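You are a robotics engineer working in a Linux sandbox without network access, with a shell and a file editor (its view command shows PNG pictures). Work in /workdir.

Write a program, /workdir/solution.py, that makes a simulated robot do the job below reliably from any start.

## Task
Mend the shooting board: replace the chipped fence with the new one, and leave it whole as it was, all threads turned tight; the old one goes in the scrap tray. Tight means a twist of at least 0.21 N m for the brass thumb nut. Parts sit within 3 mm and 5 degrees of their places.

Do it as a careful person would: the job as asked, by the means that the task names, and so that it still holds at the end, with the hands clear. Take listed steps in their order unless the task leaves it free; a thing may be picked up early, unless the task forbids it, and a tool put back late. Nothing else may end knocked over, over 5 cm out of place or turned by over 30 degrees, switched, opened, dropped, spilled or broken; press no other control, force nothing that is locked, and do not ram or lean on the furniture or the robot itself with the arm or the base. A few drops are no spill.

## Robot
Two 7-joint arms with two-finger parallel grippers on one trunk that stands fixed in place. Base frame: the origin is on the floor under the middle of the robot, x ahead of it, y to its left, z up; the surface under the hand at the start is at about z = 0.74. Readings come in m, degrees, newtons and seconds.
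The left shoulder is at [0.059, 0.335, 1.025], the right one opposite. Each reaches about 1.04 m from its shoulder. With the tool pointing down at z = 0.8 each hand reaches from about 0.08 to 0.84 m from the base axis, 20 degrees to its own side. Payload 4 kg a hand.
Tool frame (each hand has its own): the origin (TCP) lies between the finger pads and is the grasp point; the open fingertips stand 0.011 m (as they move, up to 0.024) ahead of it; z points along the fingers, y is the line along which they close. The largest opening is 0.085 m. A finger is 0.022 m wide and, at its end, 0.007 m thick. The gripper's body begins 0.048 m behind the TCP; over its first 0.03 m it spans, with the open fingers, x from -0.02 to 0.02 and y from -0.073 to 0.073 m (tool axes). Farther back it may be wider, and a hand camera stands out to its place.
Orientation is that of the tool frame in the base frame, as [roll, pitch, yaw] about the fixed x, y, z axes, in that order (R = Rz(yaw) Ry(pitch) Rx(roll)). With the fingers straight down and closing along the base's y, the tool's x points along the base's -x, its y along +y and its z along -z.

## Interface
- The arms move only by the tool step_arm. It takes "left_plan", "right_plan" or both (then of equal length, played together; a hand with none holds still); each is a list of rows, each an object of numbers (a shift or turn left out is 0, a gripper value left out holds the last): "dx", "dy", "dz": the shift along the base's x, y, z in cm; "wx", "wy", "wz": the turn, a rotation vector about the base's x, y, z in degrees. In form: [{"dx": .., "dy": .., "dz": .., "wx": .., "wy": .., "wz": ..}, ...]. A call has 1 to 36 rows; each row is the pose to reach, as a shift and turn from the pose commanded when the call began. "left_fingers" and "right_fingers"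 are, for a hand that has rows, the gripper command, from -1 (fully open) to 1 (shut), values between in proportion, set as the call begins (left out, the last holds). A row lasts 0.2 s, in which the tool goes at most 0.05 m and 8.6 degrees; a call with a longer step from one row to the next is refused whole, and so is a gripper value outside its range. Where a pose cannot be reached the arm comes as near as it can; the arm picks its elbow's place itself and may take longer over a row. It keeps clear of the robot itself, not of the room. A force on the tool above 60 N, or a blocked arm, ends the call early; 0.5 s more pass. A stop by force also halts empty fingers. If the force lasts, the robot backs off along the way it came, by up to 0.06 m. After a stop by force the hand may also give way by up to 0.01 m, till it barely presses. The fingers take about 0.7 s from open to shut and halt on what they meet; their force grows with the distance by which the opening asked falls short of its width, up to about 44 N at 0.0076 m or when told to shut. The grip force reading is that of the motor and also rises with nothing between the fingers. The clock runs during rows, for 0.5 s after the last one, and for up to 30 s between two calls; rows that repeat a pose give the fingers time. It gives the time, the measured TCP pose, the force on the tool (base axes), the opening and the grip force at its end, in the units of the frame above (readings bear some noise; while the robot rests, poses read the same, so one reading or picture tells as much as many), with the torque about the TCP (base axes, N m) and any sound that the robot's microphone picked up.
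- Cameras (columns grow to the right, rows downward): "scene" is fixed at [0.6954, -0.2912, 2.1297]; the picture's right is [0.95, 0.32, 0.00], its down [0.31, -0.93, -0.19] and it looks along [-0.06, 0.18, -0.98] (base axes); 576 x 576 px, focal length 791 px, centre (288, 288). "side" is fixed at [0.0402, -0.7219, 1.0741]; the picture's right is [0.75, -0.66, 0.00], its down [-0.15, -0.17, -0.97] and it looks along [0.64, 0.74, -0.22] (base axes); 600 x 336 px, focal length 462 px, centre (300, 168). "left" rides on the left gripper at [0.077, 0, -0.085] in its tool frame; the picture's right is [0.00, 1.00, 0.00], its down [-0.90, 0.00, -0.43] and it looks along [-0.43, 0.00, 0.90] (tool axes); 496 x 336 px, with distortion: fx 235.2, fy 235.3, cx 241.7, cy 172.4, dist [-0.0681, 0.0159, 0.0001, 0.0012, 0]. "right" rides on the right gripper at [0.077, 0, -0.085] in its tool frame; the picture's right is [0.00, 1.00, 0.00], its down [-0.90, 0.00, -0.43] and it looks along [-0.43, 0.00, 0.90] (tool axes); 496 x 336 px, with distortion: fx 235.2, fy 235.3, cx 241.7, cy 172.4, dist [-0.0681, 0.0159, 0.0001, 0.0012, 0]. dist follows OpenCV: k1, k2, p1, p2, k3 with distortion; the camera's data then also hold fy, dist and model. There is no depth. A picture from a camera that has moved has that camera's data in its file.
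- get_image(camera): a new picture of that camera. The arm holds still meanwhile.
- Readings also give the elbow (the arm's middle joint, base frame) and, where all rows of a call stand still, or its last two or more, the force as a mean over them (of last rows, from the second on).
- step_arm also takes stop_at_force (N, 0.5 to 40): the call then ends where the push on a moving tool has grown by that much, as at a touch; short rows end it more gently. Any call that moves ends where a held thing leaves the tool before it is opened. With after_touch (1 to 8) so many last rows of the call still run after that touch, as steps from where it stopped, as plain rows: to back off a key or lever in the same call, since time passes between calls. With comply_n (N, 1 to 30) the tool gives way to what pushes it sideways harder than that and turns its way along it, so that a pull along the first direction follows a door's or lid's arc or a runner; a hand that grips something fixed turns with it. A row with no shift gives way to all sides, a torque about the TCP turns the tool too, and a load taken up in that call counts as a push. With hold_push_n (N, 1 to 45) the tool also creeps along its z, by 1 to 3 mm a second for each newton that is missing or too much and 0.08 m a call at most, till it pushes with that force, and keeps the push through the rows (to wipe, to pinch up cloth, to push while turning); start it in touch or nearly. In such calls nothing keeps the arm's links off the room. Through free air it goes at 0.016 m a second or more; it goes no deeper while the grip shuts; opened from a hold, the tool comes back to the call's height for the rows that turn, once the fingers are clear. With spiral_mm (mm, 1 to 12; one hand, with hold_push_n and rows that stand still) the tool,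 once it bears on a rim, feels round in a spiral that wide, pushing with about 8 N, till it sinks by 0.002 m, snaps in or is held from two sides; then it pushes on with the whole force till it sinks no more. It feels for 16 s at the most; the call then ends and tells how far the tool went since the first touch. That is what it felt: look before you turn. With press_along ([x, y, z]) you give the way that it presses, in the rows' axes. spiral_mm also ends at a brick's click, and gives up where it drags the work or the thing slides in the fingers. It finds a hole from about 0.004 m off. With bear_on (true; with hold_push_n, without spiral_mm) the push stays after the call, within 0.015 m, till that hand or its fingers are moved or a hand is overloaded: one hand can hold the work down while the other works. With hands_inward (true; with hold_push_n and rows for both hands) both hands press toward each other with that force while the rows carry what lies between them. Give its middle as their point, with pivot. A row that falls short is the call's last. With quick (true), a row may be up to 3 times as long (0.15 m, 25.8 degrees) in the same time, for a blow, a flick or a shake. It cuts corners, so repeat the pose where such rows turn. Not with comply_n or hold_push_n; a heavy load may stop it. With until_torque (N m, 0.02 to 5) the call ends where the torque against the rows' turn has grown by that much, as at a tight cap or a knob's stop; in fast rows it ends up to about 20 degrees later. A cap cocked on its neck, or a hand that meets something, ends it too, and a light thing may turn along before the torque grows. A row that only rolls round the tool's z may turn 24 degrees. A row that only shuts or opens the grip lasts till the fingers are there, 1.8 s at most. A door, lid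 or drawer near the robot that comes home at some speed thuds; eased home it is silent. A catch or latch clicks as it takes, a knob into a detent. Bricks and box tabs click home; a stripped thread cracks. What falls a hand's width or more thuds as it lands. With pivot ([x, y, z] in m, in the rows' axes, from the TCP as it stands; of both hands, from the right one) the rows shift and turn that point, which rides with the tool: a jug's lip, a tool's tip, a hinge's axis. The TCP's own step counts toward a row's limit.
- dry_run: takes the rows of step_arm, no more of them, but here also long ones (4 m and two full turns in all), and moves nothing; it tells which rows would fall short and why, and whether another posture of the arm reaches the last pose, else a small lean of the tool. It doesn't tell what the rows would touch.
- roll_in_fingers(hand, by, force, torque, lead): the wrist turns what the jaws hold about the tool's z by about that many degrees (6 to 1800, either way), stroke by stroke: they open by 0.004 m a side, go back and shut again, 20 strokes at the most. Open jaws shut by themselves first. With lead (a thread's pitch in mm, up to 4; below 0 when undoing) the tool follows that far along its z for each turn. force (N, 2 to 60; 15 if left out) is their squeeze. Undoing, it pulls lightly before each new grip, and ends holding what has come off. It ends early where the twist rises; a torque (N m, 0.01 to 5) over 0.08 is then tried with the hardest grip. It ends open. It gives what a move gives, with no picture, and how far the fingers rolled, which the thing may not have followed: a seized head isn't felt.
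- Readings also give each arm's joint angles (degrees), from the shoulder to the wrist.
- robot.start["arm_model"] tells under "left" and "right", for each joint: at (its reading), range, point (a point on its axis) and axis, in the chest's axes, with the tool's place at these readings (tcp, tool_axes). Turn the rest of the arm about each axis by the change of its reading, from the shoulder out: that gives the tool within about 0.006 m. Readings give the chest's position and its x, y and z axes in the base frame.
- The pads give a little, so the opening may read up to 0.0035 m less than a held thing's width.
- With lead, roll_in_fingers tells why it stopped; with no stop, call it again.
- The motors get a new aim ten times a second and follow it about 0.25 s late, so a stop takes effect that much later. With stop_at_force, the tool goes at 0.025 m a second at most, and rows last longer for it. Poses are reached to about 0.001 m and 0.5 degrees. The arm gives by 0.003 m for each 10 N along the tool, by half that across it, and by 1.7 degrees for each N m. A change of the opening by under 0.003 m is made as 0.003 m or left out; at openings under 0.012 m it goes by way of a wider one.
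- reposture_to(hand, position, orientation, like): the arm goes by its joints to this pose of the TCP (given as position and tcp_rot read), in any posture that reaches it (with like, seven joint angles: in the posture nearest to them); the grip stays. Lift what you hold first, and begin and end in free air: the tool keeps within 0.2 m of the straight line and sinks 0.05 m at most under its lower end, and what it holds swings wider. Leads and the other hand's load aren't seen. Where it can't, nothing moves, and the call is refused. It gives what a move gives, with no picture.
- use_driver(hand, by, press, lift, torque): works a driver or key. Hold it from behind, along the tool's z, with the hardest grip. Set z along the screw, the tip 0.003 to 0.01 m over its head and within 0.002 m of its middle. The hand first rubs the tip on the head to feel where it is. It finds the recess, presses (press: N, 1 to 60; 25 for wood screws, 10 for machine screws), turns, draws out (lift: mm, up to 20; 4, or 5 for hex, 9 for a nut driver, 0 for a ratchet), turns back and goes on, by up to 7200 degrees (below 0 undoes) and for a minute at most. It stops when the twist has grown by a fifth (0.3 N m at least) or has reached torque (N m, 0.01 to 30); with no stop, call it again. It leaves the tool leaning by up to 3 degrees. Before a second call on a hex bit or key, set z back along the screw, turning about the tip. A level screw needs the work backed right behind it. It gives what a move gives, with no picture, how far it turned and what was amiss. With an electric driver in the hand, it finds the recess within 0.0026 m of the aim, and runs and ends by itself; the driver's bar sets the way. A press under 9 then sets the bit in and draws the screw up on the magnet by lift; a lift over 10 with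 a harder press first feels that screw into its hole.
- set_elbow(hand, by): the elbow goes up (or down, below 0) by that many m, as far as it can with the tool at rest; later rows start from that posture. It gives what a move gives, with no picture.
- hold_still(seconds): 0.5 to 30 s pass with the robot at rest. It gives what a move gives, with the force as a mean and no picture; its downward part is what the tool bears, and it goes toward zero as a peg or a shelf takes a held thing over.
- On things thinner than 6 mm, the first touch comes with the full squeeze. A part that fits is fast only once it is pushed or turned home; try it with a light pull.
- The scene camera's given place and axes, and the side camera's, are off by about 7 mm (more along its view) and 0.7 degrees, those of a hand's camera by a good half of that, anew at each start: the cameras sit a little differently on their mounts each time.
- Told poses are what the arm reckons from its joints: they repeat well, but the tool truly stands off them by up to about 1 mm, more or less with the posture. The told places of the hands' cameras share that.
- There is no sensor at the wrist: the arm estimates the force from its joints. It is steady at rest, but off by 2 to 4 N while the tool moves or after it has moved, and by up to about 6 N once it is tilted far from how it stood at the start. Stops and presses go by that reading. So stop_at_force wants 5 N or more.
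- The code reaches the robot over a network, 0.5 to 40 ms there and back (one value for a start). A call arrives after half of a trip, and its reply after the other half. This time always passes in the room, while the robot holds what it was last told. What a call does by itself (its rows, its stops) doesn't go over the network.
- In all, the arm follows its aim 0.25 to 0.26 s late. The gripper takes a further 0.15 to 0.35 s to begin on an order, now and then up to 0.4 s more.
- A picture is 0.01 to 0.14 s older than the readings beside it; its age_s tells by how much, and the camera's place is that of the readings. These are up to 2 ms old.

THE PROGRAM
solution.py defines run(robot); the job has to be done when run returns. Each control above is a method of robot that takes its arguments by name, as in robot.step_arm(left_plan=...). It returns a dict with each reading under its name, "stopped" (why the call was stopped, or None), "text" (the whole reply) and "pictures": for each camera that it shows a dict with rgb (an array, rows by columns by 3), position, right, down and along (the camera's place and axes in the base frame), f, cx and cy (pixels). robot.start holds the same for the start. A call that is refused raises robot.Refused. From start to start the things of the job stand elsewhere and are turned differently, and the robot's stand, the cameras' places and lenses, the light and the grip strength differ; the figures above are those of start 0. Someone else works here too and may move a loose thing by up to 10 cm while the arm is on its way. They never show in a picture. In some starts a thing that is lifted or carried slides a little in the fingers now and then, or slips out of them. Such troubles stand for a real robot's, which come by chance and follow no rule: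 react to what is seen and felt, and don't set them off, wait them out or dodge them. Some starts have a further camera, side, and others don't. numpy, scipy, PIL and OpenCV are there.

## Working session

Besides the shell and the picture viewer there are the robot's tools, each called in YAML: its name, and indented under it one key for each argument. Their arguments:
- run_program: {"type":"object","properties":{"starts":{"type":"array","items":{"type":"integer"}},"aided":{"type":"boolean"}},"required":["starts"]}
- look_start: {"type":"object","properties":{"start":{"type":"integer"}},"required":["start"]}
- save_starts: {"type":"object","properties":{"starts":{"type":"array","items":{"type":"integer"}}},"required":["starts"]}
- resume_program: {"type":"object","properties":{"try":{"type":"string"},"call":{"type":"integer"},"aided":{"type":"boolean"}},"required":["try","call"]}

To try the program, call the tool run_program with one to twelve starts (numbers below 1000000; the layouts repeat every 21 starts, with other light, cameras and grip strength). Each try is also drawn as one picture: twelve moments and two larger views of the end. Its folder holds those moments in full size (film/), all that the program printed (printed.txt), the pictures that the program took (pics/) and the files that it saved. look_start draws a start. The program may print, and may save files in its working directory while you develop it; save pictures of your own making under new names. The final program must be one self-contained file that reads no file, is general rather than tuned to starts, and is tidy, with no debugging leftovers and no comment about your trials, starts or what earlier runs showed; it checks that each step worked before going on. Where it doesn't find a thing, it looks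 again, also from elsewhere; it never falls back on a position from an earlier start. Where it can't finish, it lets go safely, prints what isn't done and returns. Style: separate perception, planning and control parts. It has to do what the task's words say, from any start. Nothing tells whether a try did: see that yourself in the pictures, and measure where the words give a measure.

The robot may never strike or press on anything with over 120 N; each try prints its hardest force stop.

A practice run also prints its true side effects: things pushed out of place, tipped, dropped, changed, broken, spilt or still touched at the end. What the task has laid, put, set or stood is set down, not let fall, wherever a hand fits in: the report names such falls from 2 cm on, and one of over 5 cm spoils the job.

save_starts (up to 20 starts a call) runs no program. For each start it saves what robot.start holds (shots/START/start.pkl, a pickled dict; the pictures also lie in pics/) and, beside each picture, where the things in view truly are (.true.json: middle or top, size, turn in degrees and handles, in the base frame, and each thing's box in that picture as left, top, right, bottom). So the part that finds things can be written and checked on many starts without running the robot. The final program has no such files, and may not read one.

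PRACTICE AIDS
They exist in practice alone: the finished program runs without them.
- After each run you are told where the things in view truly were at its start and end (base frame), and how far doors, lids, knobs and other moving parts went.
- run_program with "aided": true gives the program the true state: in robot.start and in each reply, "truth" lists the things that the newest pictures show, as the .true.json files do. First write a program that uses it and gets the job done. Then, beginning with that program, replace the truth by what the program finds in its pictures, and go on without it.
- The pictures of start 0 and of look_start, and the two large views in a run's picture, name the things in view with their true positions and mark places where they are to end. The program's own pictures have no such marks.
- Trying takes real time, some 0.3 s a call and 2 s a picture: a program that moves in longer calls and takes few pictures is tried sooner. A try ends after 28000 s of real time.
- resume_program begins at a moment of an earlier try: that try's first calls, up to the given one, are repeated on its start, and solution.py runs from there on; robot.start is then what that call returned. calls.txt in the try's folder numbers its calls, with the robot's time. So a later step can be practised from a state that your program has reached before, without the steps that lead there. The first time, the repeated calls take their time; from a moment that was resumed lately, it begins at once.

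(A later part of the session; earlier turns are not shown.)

```bash
cd /workdir; cat src/p5_job.py | sed -n 1,380p
```

```text
# ======================================================================================================
# The job
# ======================================================================================================

THREAD_TURN = 2160.0    # from a tight nut to one that lies loose on its stud's tip
THREAD = THREAD_TURN / 360 * PITCH
TIGHT_TWIST = 0.30      # N m, as read; well above the 0.21 asked for
PARKING_X = 0.38        # an idle hand waits this far ahead, in line with its shoulder
PARKING_JOINTS = (0.0, 17.0, 0.0, 93.0, 0.0, 85.0, 0.0)
ATTEMPTS = 10


class Thing:
    """A thing and where it is believed to be: on the table, or carried by the board or by a hand."""

    def __init__(self, kind, seat=None):
        self.kind, self.seat = kind, seat
        self.carrier, self.local, self.lost, self.fitted = None, None, True, False

    @property
    def frame(self):
        """The pose; None until the thing or what carries it has been seen."""
        if self.carrier is None:
            return self.local
        return None if self.carrier.frame is None else self.carrier.frame @ self.local

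    def put_at(self, frame, carrier=None):
        self.carrier, self.lost, self.fitted = carrier, False, False
        self.local = frame if carrier is None else inverse(carrier.frame) @ frame

    def lose(self):
        self.put_at(self.frame)
        self.lost = True


def turn_to_seat(nut):
    """How many degrees a nut on its thread is believed to be from tight."""
    return (nut.local[2, 3] - nut.seat[2, 3]) / PITCH * 360


class Bench:
    """The things of the job, and the looking that keeps track of them."""

    LOOKOUTS = ((0.52, -0.05), (0.50, -0.33), (0.33, -0.10), (0.52, 0.12), (0.33, -0.38), (0.60, -0.20), (0.33, 0.15))

    def __init__(self, robot):
        self.robot = robot
        x, y = STUD_LINE
        bar_z = BOARD_TOP + OLD_FENCE.height
        self.board, self.tray = Thing(BOARD), Thing(TRAY)
        self.old, self.new = Thing(OLD_FENCE, pose((x, y, BOARD_TOP))), Thing(NEW_FENCE, pose((x, y, BOARD_TOP)))
        self.bar = Thing(BAR, pose((x, y, bar_z)))
        self.nuts = [Thing(NUT, pose((x + side * STUD_SPAN / 2, y, bar_z + BAR.height))) for side in (-1, 1)]
        self.things = [self.board, self.tray, self.old, self.new, self.bar, *self.nuts]
        for part in (self.old, self.bar, *self.nuts):
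            self.seat(part)

    def seat(self, part, height=0.0):
        part.carrier, part.local, part.lost, part.fitted = self.board, raised(part.seat, height), False, True

    def lay(self, thing, frame):
        """Note that a thing lies at this pose; on the board, it goes along with that."""
        if thing.seat is None:
            thing.put_at(level(*frame[:2, 3], TABLE_Z, yaw_of(frame)))
        else:
            x, y, _ = transform(inverse(self.board.frame), place_of(frame))
            thing.put_at(frame, self.board if abs(x) < BOARD.length / 2 and abs(y) < BOARD.width / 2 else None)

    def others(self, thing):
        """Everything else whose place is known, as (kind, pose) pairs."""
        return [(other.kind, other.frame) for other in self.things if other is not thing and not other.lost
                and not (other.carrier is self.board and self.board.lost)]

    def terrain(self, without=None, extra=()):
        """What a hand must pass over; a lost thing counts where it was last."""
        return Terrain([*extra] + [(thing.kind, thing.frame) for thing in self.things
                                   if thing is not without and thing.frame is not None])

    def is_in_tray(self, part):
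        corners = transform(inverse(self.tray.frame) @ part.frame, part.kind.shape.corners)
        return not part.lost and (np.abs(corners) < (TRAY.length / 2, TRAY.width / 2, 0.05)).all() \
            and abs(wrap(tilt_of(part.frame), 90)) < 4

    def is_in_the_way(self, part):
        """Whether a part lies where the fence, or the fingers that hold it, must go."""
        x, y, _ = transform(inverse(self.board.frame @ self.new.seat) @ part.frame, part.kind.shape.points).T
        return ((np.abs(x) < NEW_FENCE.length / 2 + 0.01) & (np.abs(y) < 0.036)).any()

    def loose_nut_beside(self, part):
        ground = Terrain([(part.kind, part.frame)])
        return next((nut for nut in self.nuts if nut is not part and not nut.lost and not nut.fitted
                     and ground.heights([place_of(nut.frame)], 0.05)[0] > TABLE_Z), None)

    def see_board(self, view):
        """Bring the board's pose up to date; tells whether it is where it was."""
        self.lay(self.board, self.board.frame)
        fit = fit_pose(view, BOARD, self.board.frame, (0.004, 0.004, 0.001, 0.25, 0.25, 2), self.others(self.board))
        if fit.good:
            self.board.put_at(fit.frame)
        return fit.good

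    def is_seen_at(self, view, thing, frame, slack):
        """Whether a thing, whose ends may be hidden, is at this pose."""
        fit = fit_pose(view, thing.kind, frame, (0.001, slack, 0.002, 0.5, 1, 1), self.others(thing),
                       reaches=(7, 5, 3, 2, 2))
        return fit.lengthwise_support > 0.65 and fit.colour > 0.5 and is_near(fit.frame, frame, slack, 4)

    def see_back_in_seat(self, view, thing):
        """Note if a block has slid down the studs into its seat; tells whether it has."""
        if thing not in (self.old, self.bar, self.new) or self.board.lost or thing is self.new and self.old.fitted:
            return False
        seated = self.is_seen_at(view, thing, self.board.frame @ thing.seat, 0.003)
        if seated:
            self.seat(thing)
        return seated

    def see_lying(self, view, thing):
        """Bring the pose of a loose thing up to date; tells whether it is in the picture."""
        if self.see_back_in_seat(view, thing):
            return True
        kind, others = thing.kind, self.others(thing)
        fit = settled(view, kind, fit_pose(view, kind, thing.frame, (0.004, 0.004, 0.003, 0.5, 0.5, 2), others), others)
        if fit.support < 0.85 or fit.colour < 0.7:
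            fit = best_fit([fit, discover(view, kind, others, [thing.frame])])
        if fit.good:
            self.lay(thing, fit.frame)
        return fit.good

    def see_load(self, view, hand):
        """Measure how the held thing lies in the fingers, where it may have slid or tipped; tells whether it could."""
        part = hand.load
        spread, reaches = (0.002, 0.002, 0.003, 0.4, 0.5, 1), (6, 4, 3, 2, 2)
        fit = fit_pose(view, part.kind, part.frame, spread, reaches=reaches)
        if fit.support < 0.85:
            slid = best_fit(fit_pose(view, part.kind, raised(part.frame, rise), spread, reaches=reaches)
                            for rise in (0.004, -0.004, -0.008, -0.012))
            fit = slid if slid.support > fit.support + 0.05 else fit
        if fit.support < 0.7:
            guesses = [part.frame @ pose((x, 0, z)) @ spin("y", pitch)
                       for x in (0, -0.008, 0.008) for z in (0, -0.008) for pitch in (0, -10, 10, -25, 25)]
            tipped = best_fit(fit_pose(view, part.kind, guess, (0.006, 0.002, 0.004, 0.5, 6, 1)) for guess in guesses)
            fit = tipped if tipped.support > fit.support + 0.15 else fit
        if fit.good:
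            part.put_at(fit.frame, hand)
        return fit.good

    def search(self, hand, thing, not_at=()):
        """Look for a thing from above the table, from one place after another."""
        thing.lost = True
        for view in self._overviews(hand, thing):
            if self.see_back_in_seat(view, thing):
                return
            fit = discover(view, thing.kind, self.others(thing))
            if fit.support > 0.68 and fit.colour > 0.65 and fit.spill < 0.5 \
                    and all(np.linalg.norm(fit.frame[:2, 3] - frame[:2, 3]) > 0.03 for frame in not_at):
                self.lay(thing, fit.frame)
                return
        raise Trouble(f"the {thing.kind.name} is nowhere to be seen")

    def _overviews(self, hand, thing):
        tools = [tool_pose((x, y, TABLE_Z + 0.33), 0, 25) for x, y in self.LOOKOUTS]
        if thing.local is not None:
            x, y = thing.frame[:2, 3]
            tools.sort(key=lambda tool: np.hypot(tool[0, 3] + 0.08 - x, tool[1, 3] - y))
            if thing.seat is not None:
                tools.insert(0, hand.arm.viewpoint(NUT, level(x, y, TABLE_Z + 0.04), 0.16))
        for tool in tools:
            if tool is not None and hand.arm.reaches(tool):
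                with contextlib.suppress(FellShort):
                    hand.travel(tool, hand.FULL_OPENING)
                yield hand.look()
        yield View(self.robot.get_image(camera="scene")["pictures"]["scene"])


class Handler:
    """What one hand does with the things on the bench."""

    def __init__(self, robot, name, bench):
        self.bench, self.hand = bench, Hand(robot, name, bench.terrain)
        self.arm, self.side = self.hand.arm, np.sign(self.hand.arm.shoulder[1])
        self.snags, self.bad_spots = [], []

    # ---- Looking ------------------------------------------------------------------------------------

    def park(self):
        """Send the empty hand out of the way, with the arm in a posture that leaves every joint room."""
        hand, goal = self.hand, tool_pose((PARKING_X, self.arm.shoulder[1], TABLE_Z + 0.28), 0, -15)
        with contextlib.suppress(FellShort):
            hand.travel(goal, Hand.FULL_OPENING)
        if not is_near(hand.frame, goal, 0.01) or np.abs(hand.joints - PARKING_JOINTS).max() > 35:
            with contextlib.suppress(FellShort, hand.robot.Refused):
                hand.unwind(goal, PARKING_JOINTS)

    def calibrate(self):
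        """Find how the hand's camera sits by looking at the board from three sides."""
        hand, bench, board, views = self.hand, self.bench, self.bench.board, []
        if board.lost:
            bench.search(hand, board)
        hand.mount = np.eye(4)
        for swing in (-100, 0, 100):
            eye = board.frame @ pose((-0.02, self.side * 0.04, 0))
            tool = level(*eye[:2, 3], TABLE_Z, self.arm.azimuth(eye) + swing) @ tool_pose((-0.075, 0, 0.135), 0)
            while not self.arm.reaches(tool):
                tool = displaced(tool, 0.01 * (self.arm.shoulder - place_of(tool)) * (1, 1, 0))
            hand.travel(tool)
            views.append(hand.look())
        for offset in (0.007, 0.003):
            guesses = [displaced(board.frame, (x * offset, y * offset, 0)) for x in (-1, 0, 1) for y in (-1, 0, 1)]
            fits = [best_fit(fit_pose(view, BOARD, guess, (0.008, 0.008, 0.005, 0.8, 0.8, 3), bench.others(board))
                             for guess in guesses) for view in views]
            mount, frame, misfit = calibrate_mount(views, fits)
            board.put_at(frame)
            for view in views:
                view.camera = view.told @ mount
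        if misfit > 2.5 or sum(fit.good for fit in fits) < 2:
            board.lose()
            raise Trouble("the views of the board do not agree")
        hand.mount, hand.calibrated = mount, True

    def find(self, thing):
        """Bring the open hand close over a thing, looking until it is seen where it was expected."""
        hand, bench, not_at = self.hand, self.bench, []
        for _ in range(6):
            if bench.board.lost:
                bench.search(hand, bench.board)
            searched = thing.lost
            if searched:
                bench.search(hand, thing, not_at)
            expected = thing.frame
            viewpoint = self.arm.viewpoint(thing.kind, expected, max(0.055, thing.kind.width))
            if viewpoint is None:
                thing.lose()
                raise Trouble(f"the {thing.kind.name} is out of reach")
            opening = min(thing.kind.width + 0.026, Hand.FULL_OPENING)
            hand.travel(viewpoint, opening)
            if hand.wrist_is_over():
                self.park()
                hand.travel(viewpoint, opening)
            view = hand.look()
            if thing.fitted:
                bench.board.lost = not bench.see_board(view)
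                if not bench.board.lost:
                    return
            elif not bench.see_lying(view, thing):
                not_at += [expected] * searched
                thing.lose()
            elif np.linalg.norm(transform(thing.frame, thing.kind.middle)
                                - transform(expected, thing.kind.middle)) < 0.012:
                return
        raise Trouble(f"the {thing.kind.name} does not stay in one place")

    # ---- Taking and putting down --------------------------------------------------------------------

    def grasps(self, part):
        """The ways to take a part, handiest first, less those that the hand has failed to get into."""
        return sorted((grasp for grasp in grasps(self.arm, part.kind, part.frame, self.bench.terrain(part))
                       if not any(is_near(grasp.tool, snag, 0.012, 15) for snag in self.snags)),
                      key=lambda grasp: grasp.awkwardness)

    def reach_down(self, tool, opening):
        """Come down on a tool pose from above, feeling for anything in the way."""
        hand = self.hand
        self.snags.append(tool)
        hand.travel(tool, opening)
        if not hand.move(tool, step=0.005, stop_at_force=10) and hand.frame[2, 3] > tool[2, 3] + 0.002:
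            hand.move(raised(hand.aim, 0.03))
            raise Trouble("the fingers met something on their way down")
        self.snags.pop()

    def take(self, part, grasp):
        hand = self.hand
        self.reach_down(grasp.tool, grasp.opening)
        if not hand.grip(grasp.width, grasp.span):
            hand.set_fingers(grasp.opening)
            hand.back_off(0.03)
            raise Trouble(f"the fingers did not close on the {part.kind.name}")
        askew = hand.opening > grasp.width + 0.003
        local = inverse(hand.frame) @ (part.frame if askew else grasp.tool @ inverse(grasp.grip))
        local[1, 3] -= transform(local, part.kind.middle)[1]
        if part.kind is NUT and is_near(part.frame, self.bench.board.frame @ part.seat, 0.012) and not hand.comes_up():
            hand.release()
            hand.back_off(0.03)
            self.bench.seat(part, THREAD)
            raise Trouble("the nut is on its thread")
        part.put_at(hand.frame @ local, hand)
        hand.load, self.snags = part, []
        self.lift()
        if askew:
            raise Trouble(f"the {part.kind.name} is held by its corners")

    def lift(self):
        """Raise the load straight up until it is seen to be clear of everything near it."""
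        hand, part = self.hand, self.hand.load
        start = raised(hand.relaxed(), max(0.0, hand.lag()))
        hand.follow([start])
        for extra in (0, 0.01, 0.01):
            if not hand.move(hand.above(raised(hand.aim, extra)), step=0.005, stop_at_force=12):
                hand.move(start, step=0.005, stop_at_force=15)
                hand.release()
                hand.back_off(0.03)
                raise Trouble(f"the {part.kind.name} sticks")
            if self.bench.see_load(hand.look(), hand) and hand.above(hand.aim)[2, 3] < hand.aim[2, 3] + 0.005:
                return

    def pick(self, part, goal, suits=lambda grasp: True):
        """Take a part in a suitable grasp with which it can be put at goal, first setting it right if need be."""
        for _ in range(6):
            self.find(part)
            terrain = self.bench.terrain(part)
            for grasp in self.grasps(part) if tilt_of(part.frame) < 12 else ():
                if abs(grasp.grip[0, 3]) < 0.035 and suits(grasp) \
                        and tool_to_place(self.arm, part.kind, goal, grasp.grip, grasp.width, terrain) is not None:
                    self.take(part, grasp)
                    return
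            before_board = transform(self.bench.board.frame, (-0.24, self.side * 0.1, 0))
            self.set_right(part, place_of(part.frame) if part.kind is NUT else before_board)
        raise Trouble(f"the {part.kind.name} cannot be taken")

    def spots_for(self, part, wish):
        bench = self.bench
        reserved = [(NEW_FENCE, bench.board.frame @ bench.new.seat)] + self.bad_spots
        other_hand = (PARKING_X, -self.arm.shoulder[1])
        return (spot for spot in free_spots(part.kind, bench.terrain(part, reserved), bench.board.frame, wish)
                if np.linalg.norm(spot[:2, 3] - other_hand) > 0.27)

    def placement(self, part, grips, spots):
        """The best way to set a part on a spot with one of these (grip, width) pairs: its index and the tool pose."""
        terrain = self.bench.terrain(part)
        for attitude, spot in itertools.product(better_attitudes(part.kind, part.frame), spots):
            frame = part.kind.resting(*place_of(spot), spin("z", yaw_of(spot)) @ attitude)
            for index, (grip, width) in enumerate(grips):
                tool = tool_to_place(self.arm, part.kind, frame, grip, width, terrain)
                if tool is not None:
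                    return index, tool
        return None, None

    def set_right(self, part, wish):
        """Bring a part that lies badly one step nearer to lying the right way up, in the open near a point."""
        terrain, options, spots = self.bench.terrain(part), self.grasps(part), self.spots_for(part, wish)
        if part.kind is NUT:
            spots = turning_spots(self.arm, terrain, spots)
        index, tool = self.placement(part, [(grasp.grip, grasp.width) for grasp in options],
                                     itertools.islice(spots, 4))
        if tool is not None:
            self.take(part, options[index])
            self.put(tool @ inverse(options[index].grip))
            return
        self.snags, plan = [], drag_for(self.arm, part.kind, part.frame, terrain)
        neighbour = self.bench.loose_nut_beside(part)
        if plan is not None:
            self.drag(part, *plan)
        elif neighbour is not None and part.kind is not NUT:
            self.find(neighbour)
            self.set_right(neighbour, transform(self.bench.board.frame, (0.03, 0.1, 0)))
        else:
            raise Trouble(f"there is no getting at the {part.kind.name}")

    def drag(self, part, tool, shift):
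        """Draw a part along with the shut fingertips on its top."""
        hand = self.hand
        hand.set_fingers(0.0)
        hand.travel(tool)
        hand.touch_down(raised(tool, -0.015))
        hand.move(raised(hand.aim, hand.lag() - 0.002))
        hand.move(displaced(hand.aim, shift), step=0.004)
        hand.move(raised(hand.aim, 0.03))
        self.bench.lay(part, displaced(part.frame, shift))

    def tool_for(self, frame):
        """The tool pose that puts the load at this pose, or at one that looks the same."""
        hand = self.hand
        kind, grip, terrain = hand.load.kind, inverse(hand.load.local), self.bench.terrain(hand.load)
        tools = (tool_to_place(self.arm, kind, frame, grip, hand.width, terrain, gap) for gap in (0.002, 0.008))
        return next((tool for tool in tools if tool is not None), self.arm.handiest(kind, frame, grip) @ grip)

    def carry_over(self, frame):
        """Bring the load over this pose, allowing for how it has slid in the fingers. Returns the last view."""
        hand = self.hand
```

```bash
cd /workdir; cat src/p5_job.py | sed -n 380,730p
```

```text
        hand = self.hand
        for _ in range(3):
            goal = self.tool_for(frame)
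            hand.travel(goal)
            view = hand.look()
            if self.bench.see_load(view, hand) and is_near(self.tool_for(frame), goal, 0.003, 2):
                break
        return view

    def set_down(self, frame):
        """Lower the load from over this pose until it touches, let go and come away."""
        hand, part, goal = self.hand, self.hand.load, self.tool_for(frame)
        if not hand.touch_down(raised(goal, -0.008)) or hand.frame[2, 3] > goal[2, 3] + 0.009:
            self.bad_spots.append((part.kind, frame))
            hand.move(raised(hand.aim, 0.02), step=0.01)
            raise Trouble(f"the {part.kind.name} did not come to rest where it should")
        placed = goal @ part.local
        hand.move(raised(hand.aim, hand.lag() - 0.0005))
        hand.release()
        self.bench.lay(part, placed)
        hand.back_off(0.055)
        if not self.bench.see_lying(hand.look(), part):
            part.lose()

    def put(self, frame):
        """Bring the load to this pose and leave it there. A place that the hand does not get to is not tried again."""
        try:
            self.carry_over(frame)
        except FellShort:
            self.bad_spots.append((self.hand.load.kind, frame))
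            raise
        self.set_down(frame)

    def lay_aside(self, wish):
        """Set the load down on the free spot nearest to a point."""
        hand, part = self.hand, self.hand.load
        _, tool = self.placement(part, [(inverse(part.local), hand.width)],
                                 itertools.islice(self.spots_for(part, wish), 150))
        if tool is None:
            raise Trouble(f"there is no room for the {part.kind.name}")
        self.put(tool @ part.local)

    def empty(self):
        """Lay aside what is still held; if that keeps failing, lower it until it touches and let go there."""
        hand = self.hand
        for _ in range(3):
            if hand.load is None:
                return
            with contextlib.suppress(Trouble):
                self.lift()
                self.lay_aside(place_of(hand.frame))
        part = hand.load
        if part is not None:
            hand.touch_down(raised(hand.aim, TABLE_Z - part.kind.lowest_z(part.frame)))
            hand.release()
            part.lose()
            hand.back_off(0.055)

    # ---- Onto the studs -----------------------------------------------------------------------------

    def line_up(self, seat, height):
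        """Hold the load over its seat with its underside at this height above the board's underside."""
        hand, bench, station = self.hand, self.bench, raised(seat, height - seat[2, 3])
        for _ in range(8):
            view = hand.look()
            if not bench.see_load(view, hand):
                raise Trouble(f"the {hand.load.kind.name} cannot be made out in the fingers")
            if not bench.see_board(view):
                self.lift()
                raise Trouble("the board has moved")
            error = difference(self.tool_for(bench.board.frame @ station), hand.frame)
            if np.linalg.norm(error[:2]) > 0.01:
                return False
            if np.linalg.norm(error[:2]) < 0.0004 and abs(error[2]) < 0.002 and np.abs(error[3:]).max() < 0.5:
                break
            hand.move(displaced(hand.aim, error), step=0.005, stop_at_force=8)
        return True

    def slide_on(self, seat):
        """Bring the load down over the stud or studs until it rests on its seat."""
        hand, part, board = self.hand, self.hand.load, self.bench.board

        def height():
            return (inverse(board.frame) @ part.frame)[2, 3]

        for radius in (0.0012, 0.0018, 0.0018, 0.0025, 0.003):
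            hand.travel(self.tool_for(board.frame @ seat))
            if not self.line_up(seat, STUD_TOP + 0.003):
                continue
            for _ in range(6):
                hand.ease_down(height() - seat[2, 3] + 0.004)
                if height() < seat[2, 3] + 0.002:
                    return
                if hand.feel_round(radius if height() > STUD_TOP - 0.002 else 0.0009):
                    continue
                if height() > STUD_TOP - 0.002:
                    break
                hand.move(raised(hand.aim, hand.lag() + 0.002))
                if not self.line_up(seat, height()):
                    break
            self.lift()
        raise Trouble(f"the {part.kind.name} does not go over the studs")

    def check_seated(self, parts):
        """Make sure in a picture that these parts sit in their places."""
        bench, view = self.bench, self.hand.look()
        if not bench.see_board(view):
            bench.board.lost = True
            raise Trouble("the board has moved")
        for part in parts:
            if not bench.is_seen_at(view, part, part.frame, 0.003):
                raise Trouble(f"the {part.kind.name} does not sit in its place")

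    # ---- Threads ------------------------------------------------------------------------------------

    def strokes_for(self, nut):
        strokes = self.arm.strokes_for(self.bench.board.frame @ nut.seat)
        if strokes is None:
            raise Trouble("the stud is out of reach")
        return strokes

    def reach_round(self, nut):
        """Put the open fingers round a nut on its stud."""
        self.find(nut)
        _, grip, _ = self.strokes_for(nut)
        self.reach_down(level(*place_of(nut.frame), self.arm.azimuth(nut.frame)) @ grip, NUT.width + 0.014)

    def swing_to(self, nut, grip, twist):
        """With the open fingers round a nut, turn the hand to this twist and close on it again."""
        hand, frame = self.hand, level(*place_of(nut.frame), self.arm.azimuth(nut.frame))
        now = wrap(heading_of(hand.aim) - yaw_of(frame))
        start = frame @ spin("z", now) @ grip
        path = [] if is_near(start, hand.aim, 0.01, 4) else straight_path(hand.aim, start, 0.005, 5)
        path += screw_path(start, frame[:2, 3], twist - now, turn_step=20)
        if not hand.follow(path, quick=True):
            hand.back_off(0.03)
            raise FellShort("the hand does not get round the nut")
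        if not hand.grip(NUT.width):
            hand.release()
            hand.back_off(0.03)
            nut.lose()
            raise Trouble("the fingers did not close on the nut")

    def turn(self, nut, angle, **options):
        """Turn the gripped nut, following its thread up or down. Returns the angle turned."""
        hand, board = self.hand, self.bench.board
        height, start, centre = nut.local[2, 3] - nut.seat[2, 3], hand.frame, nut.frame[:2, 3]

        def height_after(turned):
            return np.clip(height + turned / 360 * PITCH, 0, THREAD)

        if not hand.follow(screw_path(hand.relaxed(), centre, angle, height_after(angle) - height), **options):
            angle = angle / 2 + wrap(heading_of(hand.aim) - heading_of(start) - angle / 2)
        elif abs(angle) > 25:    # the stud makes the hand turn about its true place
            board.local = displaced(board.local, np.append(0.6 * (pivot_of(start, hand.frame, angle) - centre), 0))
        self.bench.seat(nut, height_after(angle))
        return angle

    def turn_by_feel(self, nut, angle):
        """Turn the gripped nut in short pieces, in which the hand finds the stud's axis without dragging the board."""
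        pieces = int(np.ceil(abs(angle) / 35))
        for _ in range(pieces):
            self.turn(nut, angle / pieces)

    def unscrew(self, nut):
        """Undo a nut stroke by stroke, so that its thread ends within a last half stroke, and lift it off."""
        hand = self.hand
        self.reach_round(nut)
        _, grip, swing = self.strokes_for(nut)
        for stroke in range(int(THREAD_TURN / swing) + 3):
            turn = self.turn if stroke else self.turn_by_feel
            self.swing_to(nut, grip, -swing)
            before_last = THREAD_TURN + 45 - swing - turn_to_seat(nut)
            if before_last > 10:
                turn(nut, min(before_last, 2 * swing))
            else:
                held = inverse(hand.frame) @ level(*place_of(nut.frame), heading_of(hand.frame))
                turn(nut, swing)
                if hand.comes_up():
                    nut.put_at(hand.frame @ held, hand)
                    hand.load = nut
                    self.lift()
                    return
            hand.release()
        raise Trouble("the nut does not come off")

    def start_thread(self, nut):
        """Put the held nut on its stud's tip and turn it until a pull shows that the thread has caught."""
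        hand, swing = self.hand, min(self.strokes_for(nut)[2], 70)
        for _ in range(4):
            self.slide_on(raised(nut.seat, THREAD))
            hand.move(raised(hand.aim, hand.lag() - 0.001))
            for angle in (-swing / 2, -swing / 2):
                hand.follow(screw_path(hand.relaxed(), nut.frame[:2, 3], angle, angle / 360 * PITCH))
            if not hand.comes_up():
                hand.release()
                self.bench.seat(nut, THREAD - swing / 360 * PITCH)
                return
            self.lift()
        raise Trouble("the thread does not catch")

    def tighten(self, nut):
        """Run a nut down stroke by stroke until the twist it holds is measured, twice over, to be tight."""
        hand, (_, grip, swing) = self.hand, self.strokes_for(nut)
        for stroke in range(int(1.5 * THREAD_TURN / (2 * swing)) + 4):
            turn = self.turn if stroke else self.turn_by_feel
            self.swing_to(nut, grip, swing)
            room = 2 * swing
            if turn_to_seat(nut) - 180 > room:
                turn(nut, -room)
                hand.release()
                continue
            twists = []
            room += self.turn(nut, 16 - room, until_torque=0.35)
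            while room >= 4 and len(twists) < 10 and (len(twists) < 3 or np.mean(twists[-3:]) < TIGHT_TWIST + 0.05):
                room += self.turn(nut, -4)
                twists.append(hand.torque[2])
            hand.release()
            tight = np.array(twists) - hand.torque[2] > TIGHT_TWIST
            if tight.sum() >= 2 and tight[-1]:
                self.bench.seat(nut)
                return
        raise Trouble("the nut does not get tight")


class Job:
    """The steps of the repair. Each can be begun afresh after a Trouble."""

    def __init__(self, robot):
        self.robot, self.bench = robot, Bench(robot)
        self.right, self.left = Handler(robot, "right", self.bench), Handler(robot, "left", self.bench)

    def steps(self):
        bench = self.bench
        near, far = bench.nuts
        return [("find the board, the scrap tray and the new fence", self.survey),
                ("take off the near nut", lambda: self.take_off(near, (-0.01, 0.0))),
                ("take off the far nut", lambda: self.take_off(far, (0.06, 0.0))),
                ("take off the clamping bar", lambda: self.take_off(bench.bar, (0.03, -0.136))),
                ("take off the chipped fence", lambda: self.take_off(bench.old, (0.03, 0.07))),
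                ("lay the chipped fence in the scrap tray", self.scrap),
                ("fit the new fence", lambda: self.fit_block(bench.new)),
                ("fit the clamping bar", lambda: self.fit_block(bench.bar)),
                ("screw on and tighten the far nut", lambda: self.fit_nut(far)),
                ("screw on and tighten the near nut", lambda: self.fit_nut(near)),
                ("check the mended board", self.inspect)]

    def survey(self):
        self.left.park()
        self.right.park()
        if not self.right.hand.calibrated:
            self.right.calibrate()
        for thing in (self.bench.tray, self.bench.new):
            if thing.lost:
                self.bench.search(self.right.hand, thing)

    def take_off(self, part, aside):
        """Take a part off the studs and lay it on the deck, near a point given in the board's frame."""
        right, bench = self.right, self.bench
        if part.lost:
            right.find(part)
        if part.kind is NUT and part.fitted:
            right.unscrew(part)
        elif bench.is_in_the_way(part) or part is bench.old and part.frame[1, 3] < bench.board.frame[1, 3] - 0.07:
            right.pick(part, bench.board.frame @ pose((*aside, BOARD_TOP + 0.02)))
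        else:
            return
        right.lay_aside(transform(bench.board.frame, (*aside, 0)))

    def scrap(self):
        left, bench = self.left, self.bench
        self.right.park()
        if not left.hand.calibrated:
            left.calibrate()
        left.find(bench.tray)
        left.find(bench.old)
        if bench.is_in_tray(bench.old):
            return
        floor = raised(bench.tray.frame, TRAY_FLOOR)
        left.pick(bench.old, floor)
        for place in (bench.old.frame, floor):    # held askew, it cannot fall into the gap beside the tray
            left.hand.travel(left.arm.within_reach(left.tool_for(level(*place_of(place), yaw_of(floor) - 45))))
        if not bench.is_seen_at(left.carry_over(floor), bench.tray, bench.tray.frame, 0.008):
            raise Trouble("the scrap tray has been moved")
        left.set_down(floor)
        if not bench.is_in_tray(bench.old):
            raise Trouble("the chipped fence is not in the tray")

    def fit_block(self, part):
        right, bench = self.right, self.bench
        self.left.park()
        right.pick(part, bench.board.frame @ part.seat)
        right.slide_on(part.seat)
        right.hand.release()
        bench.seat(part)
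        right.hand.back_off(0.06)
        right.check_seated([part])

    def fit_nut(self, nut):
        right = self.right
        if nut.fitted:
            right.reach_round(nut)
        else:
            lean = right.strokes_for(nut)[0]
            right.pick(nut, self.bench.board.frame @ nut.seat, lambda grasp: lean <= grasp.lean <= 25)
            right.start_thread(nut)
        right.tighten(nut)
        right.hand.back_off(0.04)

    def inspect(self):
        right, bench = self.right, self.bench
        right.find(bench.bar)
        right.hand.travel(right.arm.viewpoint(BAR, bench.bar.frame, 0.09), Hand.FULL_OPENING)
        right.check_seated([bench.bar, *bench.nuts])

    def recover(self):
        """Lay down what is still held and bring both arms back to rest."""
        for handler in (self.left, self.right):
            handler.empty()
            handler.park()

    def attempt(self, step):
        """Do a step, beginning afresh with empty hands after a trouble; tells whether it got done."""
        for failures in range(ATTEMPTS):
            try:
                if failures:
                    self.recover()
                step()
                return True
            except (Trouble, self.robot.Refused) as trouble:
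                print(f"Trouble: {trouble}.")
        return False

    def run(self):
        steps = self.steps()
        while steps and self.attempt(steps[0][1]):
            steps.pop(0)
        self.attempt(self.recover)
        print("Not done: " + "; ".join(name for name, _ in steps) + "." if steps else "The board is mended.")


def run(robot):
    Job(robot).run()
```

```bash
cd /workdir; cat src/p1_geometry.py; cat dev/t10.py; cat dev/build.sh; cat dev/ed.py; ls dev runs | head -150
```

```text
"""Mend a shooting board: swap its chipped fence for the new one and tighten the thumb nuts again.

The file has five parts: geometry, perception (pictures to poses), planning (poses to hand paths),
control (hand paths to robot calls) and the job itself. Lengths are in metres, angles in degrees.
"""
import contextlib
import functools
import itertools

import cv2
import numpy as np
from scipy.optimize import least_squares
from scipy.spatial import ConvexHull
from scipy.spatial.transform import Rotation

# ======================================================================================================
# Geometry
# ======================================================================================================
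# A pose is a 4 x 4 matrix. A thing's frame lies in the middle of its underside, z up, x along a fence.

TABLE_Z = 0.74
UP = np.array([0.0, 0.0, 1.0])


def pose(position=(0, 0, 0), rotation=None):
    matrix = np.eye(4)
    matrix[:3, 3] = position
    if rotation is not None:
        matrix[:3, :3] = rotation.as_matrix()
    return matrix


def spin(axis, angle):
    return pose(rotation=Rotation.from_euler(axis, angle, degrees=True))


def level(x, y, z, yaw=0.0):
    return pose((x, y, z)) @ spin("z", yaw)


def inverse(frame):
    return np.linalg.inv(frame)


def place_of(frame):
    return frame[:3, 3].copy()


def tilt_of(frame):
    return np.degrees(np.arccos(np.clip(frame[2, 2], -1, 1)))


def bearing(direction):
    return np.degrees(np.arctan2(direction[1], direction[0]))


def yaw_of(frame):
    return bearing(frame[:, 0])


def wrap(angle, period=360.0):
    return (angle + period / 2) % period - period / 2


def transform(frame, points):
    return np.asarray(points) @ frame[:3, :3].T + frame[:3, 3]


def difference(frame, origin):
    """Shift and rotation vector, in base axes, that lead from origin to frame."""
    turn = Rotation.from_matrix(frame[:3, :3] @ origin[:3, :3].T).as_rotvec(degrees=True)
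    return np.concatenate([frame[:3, 3] - origin[:3, 3], turn])


def is_near(frame, other, distance, angle=180):
    step = difference(frame, other)
    return np.linalg.norm(step[:3]) < distance and np.linalg.norm(step[3:]) <= angle


def displaced(frame, step):
    """The frame after a shift and a turn about its own origin, both in base axes."""
    moved = frame.copy()
    moved[:3, 3] += step[:3]
    if len(step) == 6:
        moved[:3, :3] = Rotation.from_rotvec(step[3:], degrees=True).as_matrix() @ frame[:3, :3]
    return moved


def raised(frame, height):
    return displaced(frame, UP * height)


def rectangle(x0, x1, y0, y1):
    return np.array([[x0, y0], [x1, y0], [x1, y1], [x0, y1]])


def oblong(length, width):
    return rectangle(-length / 2, length / 2, -width / 2, width / 2)


def circle(radius, centre=(0, 0), corners=24):
    angles = np.linspace(0, 2 * np.pi, corners, endpoint=False)
    return np.column_stack([np.cos(angles), np.sin(angles)]) * radius + centre


def turned_about(frame, point, rotation):
    """A frame with this rotation in which a point, given in the frame's own axes, stays where it is."""
    return pose(transform(frame, point)) @ rotation @ pose(-np.asarray(point))


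def pivot_of(start, end, angle):
    """The point, seen from above, about which a turn by angle leads from one pose to the other."""
    turn = spin("z", angle)[:2, :2]
    return np.linalg.solve(np.eye(2) - turn, end[:2, 3] - turn @ start[:2, 3])


def half_planes(polygon):
    """Outward normals and offsets of the sides of a counter-clockwise convex polygon."""
    outward = (np.roll(polygon, -1, axis=0) - polygon)[:, ::-1] * (1, -1)
    outward /= np.linalg.norm(outward, axis=1)[:, None]
    return outward, (outward * polygon).sum(axis=1)


class Slab:
    """An upright convex prism. One without a colour is a bore or a mark, of which only the rims show.

    weight is how much its edges count when it is looked for in a picture.
    """

    def __init__(self, polygon, bottom, top, colour=None, weight=1.0):
        self.polygon, self.bottom, self.top, self.colour, self.weight = polygon, bottom, top, colour, weight
        self.corners = np.array([(*corner, z) for z in (bottom, top) for corner in polygon])
        outward, offsets = half_planes(polygon)
        self.normals = np.vstack([np.column_stack([outward, np.zeros(len(outward))]), UP, -UP])
        self.offsets = np.concatenate([offsets, [top, -bottom]])

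    def edges(self):
        """Each edge's start and run, the normals of the two faces that meet in it and their runs from it."""
        count, rise = len(self.polygon), UP * (self.top - self.bottom)
        feet, breadth = self.corners[:count], np.ptp(self.polygon, axis=0).min()
        for index, foot in enumerate(feet):
            run, side = feet[(index + 1) % count] - foot, self.normals[index]
            for start, cap, wall in ((foot, -UP, rise), (foot + rise, UP, -rise)):
                yield start, run, (cap, side if self.colour else cap), (-side * breadth, wall)
            if self.colour:
                yield foot, rise, (self.normals[(index - 1) % count], side), (feet[index - 1] - foot, run)

    def blocks(self, eye, points, margin):
        """Which lines of sight from eye to points pass through the slab, grown by margin."""
        rate = (points - eye) @ self.normals.T
        rate[np.abs(rate) < 1e-12] = 1e-12
        crossing = (self.offsets + margin - self.normals @ eye) / rate
        enter = np.where(rate < 0, crossing, 0.0).max(axis=1)
        leave = np.where(rate > 0, crossing, 1.0).min(axis=1)
        return np.maximum(enter, 0.0) < np.minimum(leave, 1.0)


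class Shape:
    """Slabs, with points sampled along their edges."""

    def __init__(self, slabs, spacing):
        self.solids = [slab for slab in slabs if slab.colour]
        self.corners = np.vstack([slab.corners for slab in self.solids])
        samples = []
        for slab in slabs:
            for start, run, faces, spans in slab.edges():
                length = np.linalg.norm(run)
                count = max(1, round(length / spacing))
                samples += [(start + run * (index + 0.5) / count, run / length, faces, spans, slab.weight,
                             slab.colour or "") for index in range(count)]
        self.points, self.tangents, self.faces, self.spans, self.weights, self.colours = map(np.array, zip(*samples))
        self.sharp = (self.faces[:, 0] * self.faces[:, 1]).sum(axis=1) < 0.5
        self.rounded = ~self.sharp & (self.colours != "")

    def blocks(self, frame, eye, points, margin):
        to_local = inverse(frame)
        eye, points = transform(to_local, eye), transform(to_local, points)
        return np.any([slab.blocks(eye, points, margin) for slab in self.solids], axis=0)


class Terrain:
    """The heights of the table and of things on it, given as (kind, pose) pairs, as seen from above."""

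    def __init__(self, things):
        self.plateaus = []
        for kind, frame in things:
            for slab in kind.shape.solids:
                corners = transform(frame, slab.corners)
                flat = np.unique(corners[:, :2].round(4), axis=0)
                outline = flat[ConvexHull(flat).vertices]
                self.plateaus.append((flat.min(axis=0), flat.max(axis=0), *half_planes(outline), corners[:, 2].max()))

    def heights(self, points, margin=0.0):
        """The greatest height within margin of each point."""
        flat, heights = np.asarray(points)[:, :2], np.full(len(points), TABLE_Z)
        for low, high, outward, offsets, top in self.plateaus:
            near = np.flatnonzero(((flat > low - margin) & (flat < high + margin)).all(axis=1))
            near = near[(flat[near] @ outward.T < offsets + margin).all(axis=1)]
            heights[near] = np.maximum(heights[near], top)
        return heights

    def rise_for(self, points, margin):
        """How far points must rise to be above everything within margin; negative if they are."""
        return (self.heights(points, margin) - points[:, 2]).max()
import pickle,glob,numpy as np,os,sys
os.chdir('/tmp')
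src=''.join(open(f).read() for f in sorted(glob.glob('/workdir/src/p*.py')))+'\nFIRST,LAST,STATE,CALL0=0,99,"",0\n'+open('/workdir/dev/hooks.py').read()
exec(compile(src,'core','exec'))
class Fake:
    Refused=RuntimeError
    def __init__(s,start): s.start=start; s.n=0; s.last=start
def job_at(run,n):
    o,L,st=pickle.load(open(glob.glob(f'/workdir/runs/{run}/p{int(n):04d}_*.pkl')[0],'rb'))
    start=dict(pickle.load(open('/workdir/shots/0/start.pkl','rb'))); start.update({k:v for k,v in L.items() if k!='arm_model'})
    job=Job(Fake(start)); _restore(job,st); return job,o
#!/bin/sh
# build.sh final | build.sh dev [FIRST LAST [STATE CALL0]]
cd /workdir
cat src/p*.py > solution.py
if [ "$1" = dev ]; then
  printf '\nFIRST, LAST, STATE, CALL0 = %s, %s, "%s", %s\n' "${2:-0}" "${3:-99}" "${4:-}" "${5:-0}" >> solution.py
  cat dev/hooks.py $EXTRA >> solution.py
fi
python3 -c "import ast;ast.parse(open('solution.py').read())" && wc -l solution.py
def edit(p, *pairs):
    p='/workdir/src/'+{1:'p1_geometry',2:'p2_perception',3:'p3_planning',4:'p4_control',5:'p5_job'}[p]+'.py' if isinstance(p,int) else p
    s=open(p).read()
    for a,b in pairs:
        assert s.count(a)==1,(p,a,s.count(a))
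        s=s.replace(a,b)
    open(p,'w').write(s)
dev:
base.py
base2.py
base3.py
build.sh
colstat.py
ed.py
hooks.py
lg.sh
log.sh
mont.py
show.py
sum.sh
summ.py
t1.py
t10.py
t11.py
t12.py
t13.py
t13c.py
t2.py
t20.py
t21.py
t22.py
t23.py
t24.py
t3.py
t30.py
t31.py
t32.py
t32c.py
t4.py
t40.py
t41.py
t42.py
t43.py
t44.py
t45.py
t46.py
t5.py
t6.py
t7.py
t8.py
t9.py
t_util.py
tile.py
x_board.py
x_break.py
x_grip.py
x_inject.py
x_look.py
x_shift.py
x_short.py

runs:
003_start3
004_start0
005_start0
006_start3
007_start3
008_start3
009_start3
010_start3
011_start1
011_start10
012_start1
012_start11
012_start13
012_start2
012_start4
012_start5
012_start6
012_start7
012_start8
012_start9
013_start0
014_start0
015_start0
016_start0
017_start0
018_start0
019_start1
019_start12
019_start3
019_start4
020_start1
020_start10
020_start12
020_start14
020_start15
020_start16
020_start17
020_start18
020_start19
020_start20
020_start6
020_start9
021_start11
021_start12
021_start13
021_start14
021_start15
021_start16
021_start19
021_start2
021_start20
021_start6
021_start7
021_start8
022_start21
022_start22
022_start23
022_start24
022_start25
022_start26
022_start27
022_start28
022_start29
022_start30
022_start31
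022_start33
023_start21
024_start34
024_start35
024_start36
024_start37
024_start38
024_start39
024_start40
024_start41
024_start42
024_start45
024_start46
024_start52
025_start34
025_start35
025_start37
025_start38
025_start43
025_start44
025_start45
025_start47
025_start48
025_start49
025_start50
025_start51
026_start34
026_start38
026_start51
026_start53
```

```bash
cd /workdir; cat dev/t46.py; cat dev/t44.py; ls runs/044_start146 | tail -30; cat dev/hooks.py; nproc
```

```text
exec(open('/workdir/dev/t10.py').read())
import sys
np.set_printoptions(precision=4,suppress=True)
for run in sorted(glob.glob('/workdir/runs/038_*')):
    run=os.path.basename(run)
    for n in (4,16):
        try: job,o=job_at(run,n)
        except IndexError: continue
        h=job.right.hand
        pic=o['pictures']['right']
        view=View(pic,h.mount,h.frame,h.opening,h.table_tone)
        g=cv2.GaussianBlur(view.rgb.mean(axis=2),(0,0),1)
        pts=transform(h.frame,np.array([[0.02,0.012,-0.048],[0.02,-0.012,-0.048]]))
        px=view.project(pts)
        c=int(px[0,0]); col=g[250:,c]
        print(run,n,place_of(inverse(h.frame)@view.camera),view.focal[0].round(),px[:,1].round(), 250+np.argmin(np.diff(col)))
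exec(open('/workdir/dev/t10.py').read())
import sys
run,n=sys.argv[1],sys.argv[2]
job,o=job_at(run,n)
b=job.bench; h=job.right.hand
pic=o['pictures']['right']
view=View(pic,h.mount,h.frame,h.opening,h.table_tone)
fit=fit_pose(view,BOARD,b.board.frame,(0.004,0.004,0.001,0.25,0.25,2),b.others(b.board))
ol=Outline(view,BOARD,fit.frame,b.others(b.board))
off=view.edge_offsets(ol.pixels,ol.normals,ol.creases,2)
on=np.isfinite(off)&(np.abs(np.nan_to_num(off))<0.9)
for g in (ol.lengthwise,~ol.lengthwise): print(ol.weights[g].sum(),ol.weights[g&on].sum(),g.sum())
print(fit.support, np.sqrt(np.diag(fit.covariance)))
im=cv2.resize(pic['rgb'][...,::-1].copy(),None,fx=2.5,fy=2.5,interpolation=cv2.INTER_CUBIC)
for p,k,l in zip(ol.pixels,on,ol.lengthwise):
    cv2.circle(im,tuple(np.rint((p+0.5)*2.5-0.5).astype(int)),2,((0,255,0) if l else (255,255,0)) if k else ((0,0,255) if l else (255,0,255)),-1)
cv2.imwrite('/workdir/out/a.png',im)
p0206_right.pkl
p0213_right.pkl
p0218_left.pkl
p0220_left.pkl
p0222_left.pkl
p0224_left.pkl
p0226_left.pkl
p0228_left.pkl
p0230_left.pkl
p0232_left.pkl
p0234_left.pkl
p0236_left.pkl
p0241_left.pkl
p0243_left.pkl
p0245_left.pkl
p0247_left.pkl
p0249_left.pkl
p0251_left.pkl
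p0253_left.pkl
pics
printed.txt
solution.py
state0000.pkl
state0016.pkl
state0078.pkl
state0179.pkl
state0196.pkl
state0213.pkl
state0238.pkl
state0253.pkl


# ---------------- development hooks ----------------
import pickle, sys, time as _time, traceback
_LOG = open('log.txt', 'w', buffering=1)
def _log(*a): print(*a, file=_LOG)
def _r(v, n=1): return np.round(np.asarray(v, float), n).tolist()
_MM = np.repeat([1e3, 1], 3)
class _Rec:
    def __init__(s, robot):
        s._robot = robot; s.start = robot.start; s.Refused = robot.Refused; s.n = CALL0; s.last = robot.start; s.truth = []; s.job = None
    def step_arm(s, **kw):
        s.n += 1
        o = s._robot.step_arm(**kw); s.last = o; return o
    def reposture_to(s, **kw):
        s.n += 1
        o = s._robot.reposture_to(**kw); s.last = o; _log(f'{s.n:4d} REPOSTURE', o['text'][:150].replace('\n', ' '), o[kw['hand'] + '_joint angles']); return o
    def get_image(s, **kw):
        s.n += 1
        o = s._robot.get_image(**kw); s.truth = o.get('truth', [])
        pickle.dump((o, s.last, _state(s.job)), open(f'p{s.n:04d}_{kw["camera"]}.pkl', 'wb'))
        _log(f'{s.n:4d} PIC', kw['camera'], ' '.join(f"{t['name'].split()[-1] if 'fence' not in t['name'] else t['name'][:3]}{_r(np.array(t['centre'])*1e3,0)}/{t['yaw']:.0f}/{t['tilt']}".replace('.0','').replace(' ','') for t in s.truth if 'centre' in t and 'leaf' not in t['name']))
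        return o
def _state(job):
    H = (job.left.hand, job.right.hand)
    car = {id(job.bench.board): 'board', id(H[0]): 'left', id(H[1]): 'right'}
    return dict(things=[(car.get(id(t.carrier)), t.local, t.lost, t.fitted) for t in job.bench.things],
                hands={h.name: (h.aim, h.mount, h.calibrated, None if h.load is None else job.bench.things.index(h.load), h.width) for h in H})
def _restore(job, st):
    car = {'board': job.bench.board, 'left': job.left.hand, 'right': job.right.hand, None: None}
    for t, (c, l, lost, fitted) in zip(job.bench.things, st['things']): t.carrier, t.local, t.lost, t.fitted = car[c], l, lost, fitted
    for h in (job.left.hand, job.right.hand):
        h.aim, h.mount, h.calibrated, i, h.width = st['hands'][h.name]; h.load = None if i is None else job.bench.things[i]
_follow = Hand.follow
def _f(self, path, opening=None, **o):
    who = '<'.join(f.name for f in traceback.extract_stack()[-2:-5:-1])
    try: return _follow(self, path, opening, **o)
    finally:
        R = self.robot; L = R.last; h = self.name
        _log(f"{R.n:4d} {L['time']:.0f}s {h[0]} {who} n{len(path)} p{_r(place_of(self.frame)*1e3)} h{heading_of(self.frame):.0f} e{_r(difference(self.frame, self.aim)*_MM)} F{_r(self.force)} Tz{self.torque[2]} o{self.opening*1e3:.1f}/{L[h+'_gripper_force']:.0f} q{[int(q) for q in L[h+'_joint angles']]}".replace(', ', ','), L.get('heard') or '', (L['stopped'] or '')[:110])
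Hand.follow = _f
_fit = fit_pose
def fit_pose(view, kind, guess, spread, others=(), **k):
    F = _fit(view, kind, guess, spread, others, **k)
    who = traceback.extract_stack()[-2].name
    if not who.startswith('<') and who != 'discover':
        _log(f"       fit {who} {_fs(kind, F)} d{_r(difference(F.frame, guess)*_MM)}".replace(', ', ','))
    return F
def _fs(kind, F):
    if F.frame is None: return kind.name + ' none'
    return f"{kind.name} s{F.support:.2f} c{F.colour:.2f}/{F.spill:.2f} m{_r(transform(F.frame, UP*kind.height/2)*1e3)} y{yaw_of(F.frame):.1f} t{tilt_of(F.frame):.0f}".replace(', ', ',')
_disc = discover
def discover(view, kind, others, *a):
    t = _time.time(); F = _disc(view, kind, others, *(() if globals().get("NOHINT") else a)); _log(f"       discover {_fs(kind, F)} {_time.time()-t:.1f}s"); return F
_cal = calibrate_mount
def calibrate_mount(*a):
    m, b, mis = _cal(*a); _log('       mount', _r(difference(m, np.eye(4))*_MM, 2), _r(place_of(b)*1e3), round(yaw_of(b), 2), 'misfit', round(mis, 1)); return m, b, mis
_attempt = Job.attempt
def _a(self, step):
    R = self.robot
    def wrapped():
        pickle.dump(_state(self), open(f'state{R.n:04d}.pkl', 'wb'))
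        name = next((n for n, s in self._steps if s == step), 'other')
        _log(f'==== {name} at call {R.n} t={R.last["time"]:.0f} real={_time.time()-_T0:.0f}')
        try: return step()
        except Exception as e: _log('!!!!', repr(e)); raise
    return _attempt(self, wrapped)
Job.attempt = _a
_T0 = _time.time()
def run(robot):
    R = _Rec(robot); job = R.job = Job(R)
    if STATE: _restore(job, pickle.load(open(STATE, 'rb')) if 'state' in STATE else pickle.load(open(STATE, 'rb'))[2])
    job._steps = job.steps()[FIRST:LAST]
    job.steps = lambda: list(job._steps)
    (globals().get('special') or Job.run)(job)
    print('sim', R.last['time'], 'calls', R.n, 'real', round(_time.time() - _T0))
2
```

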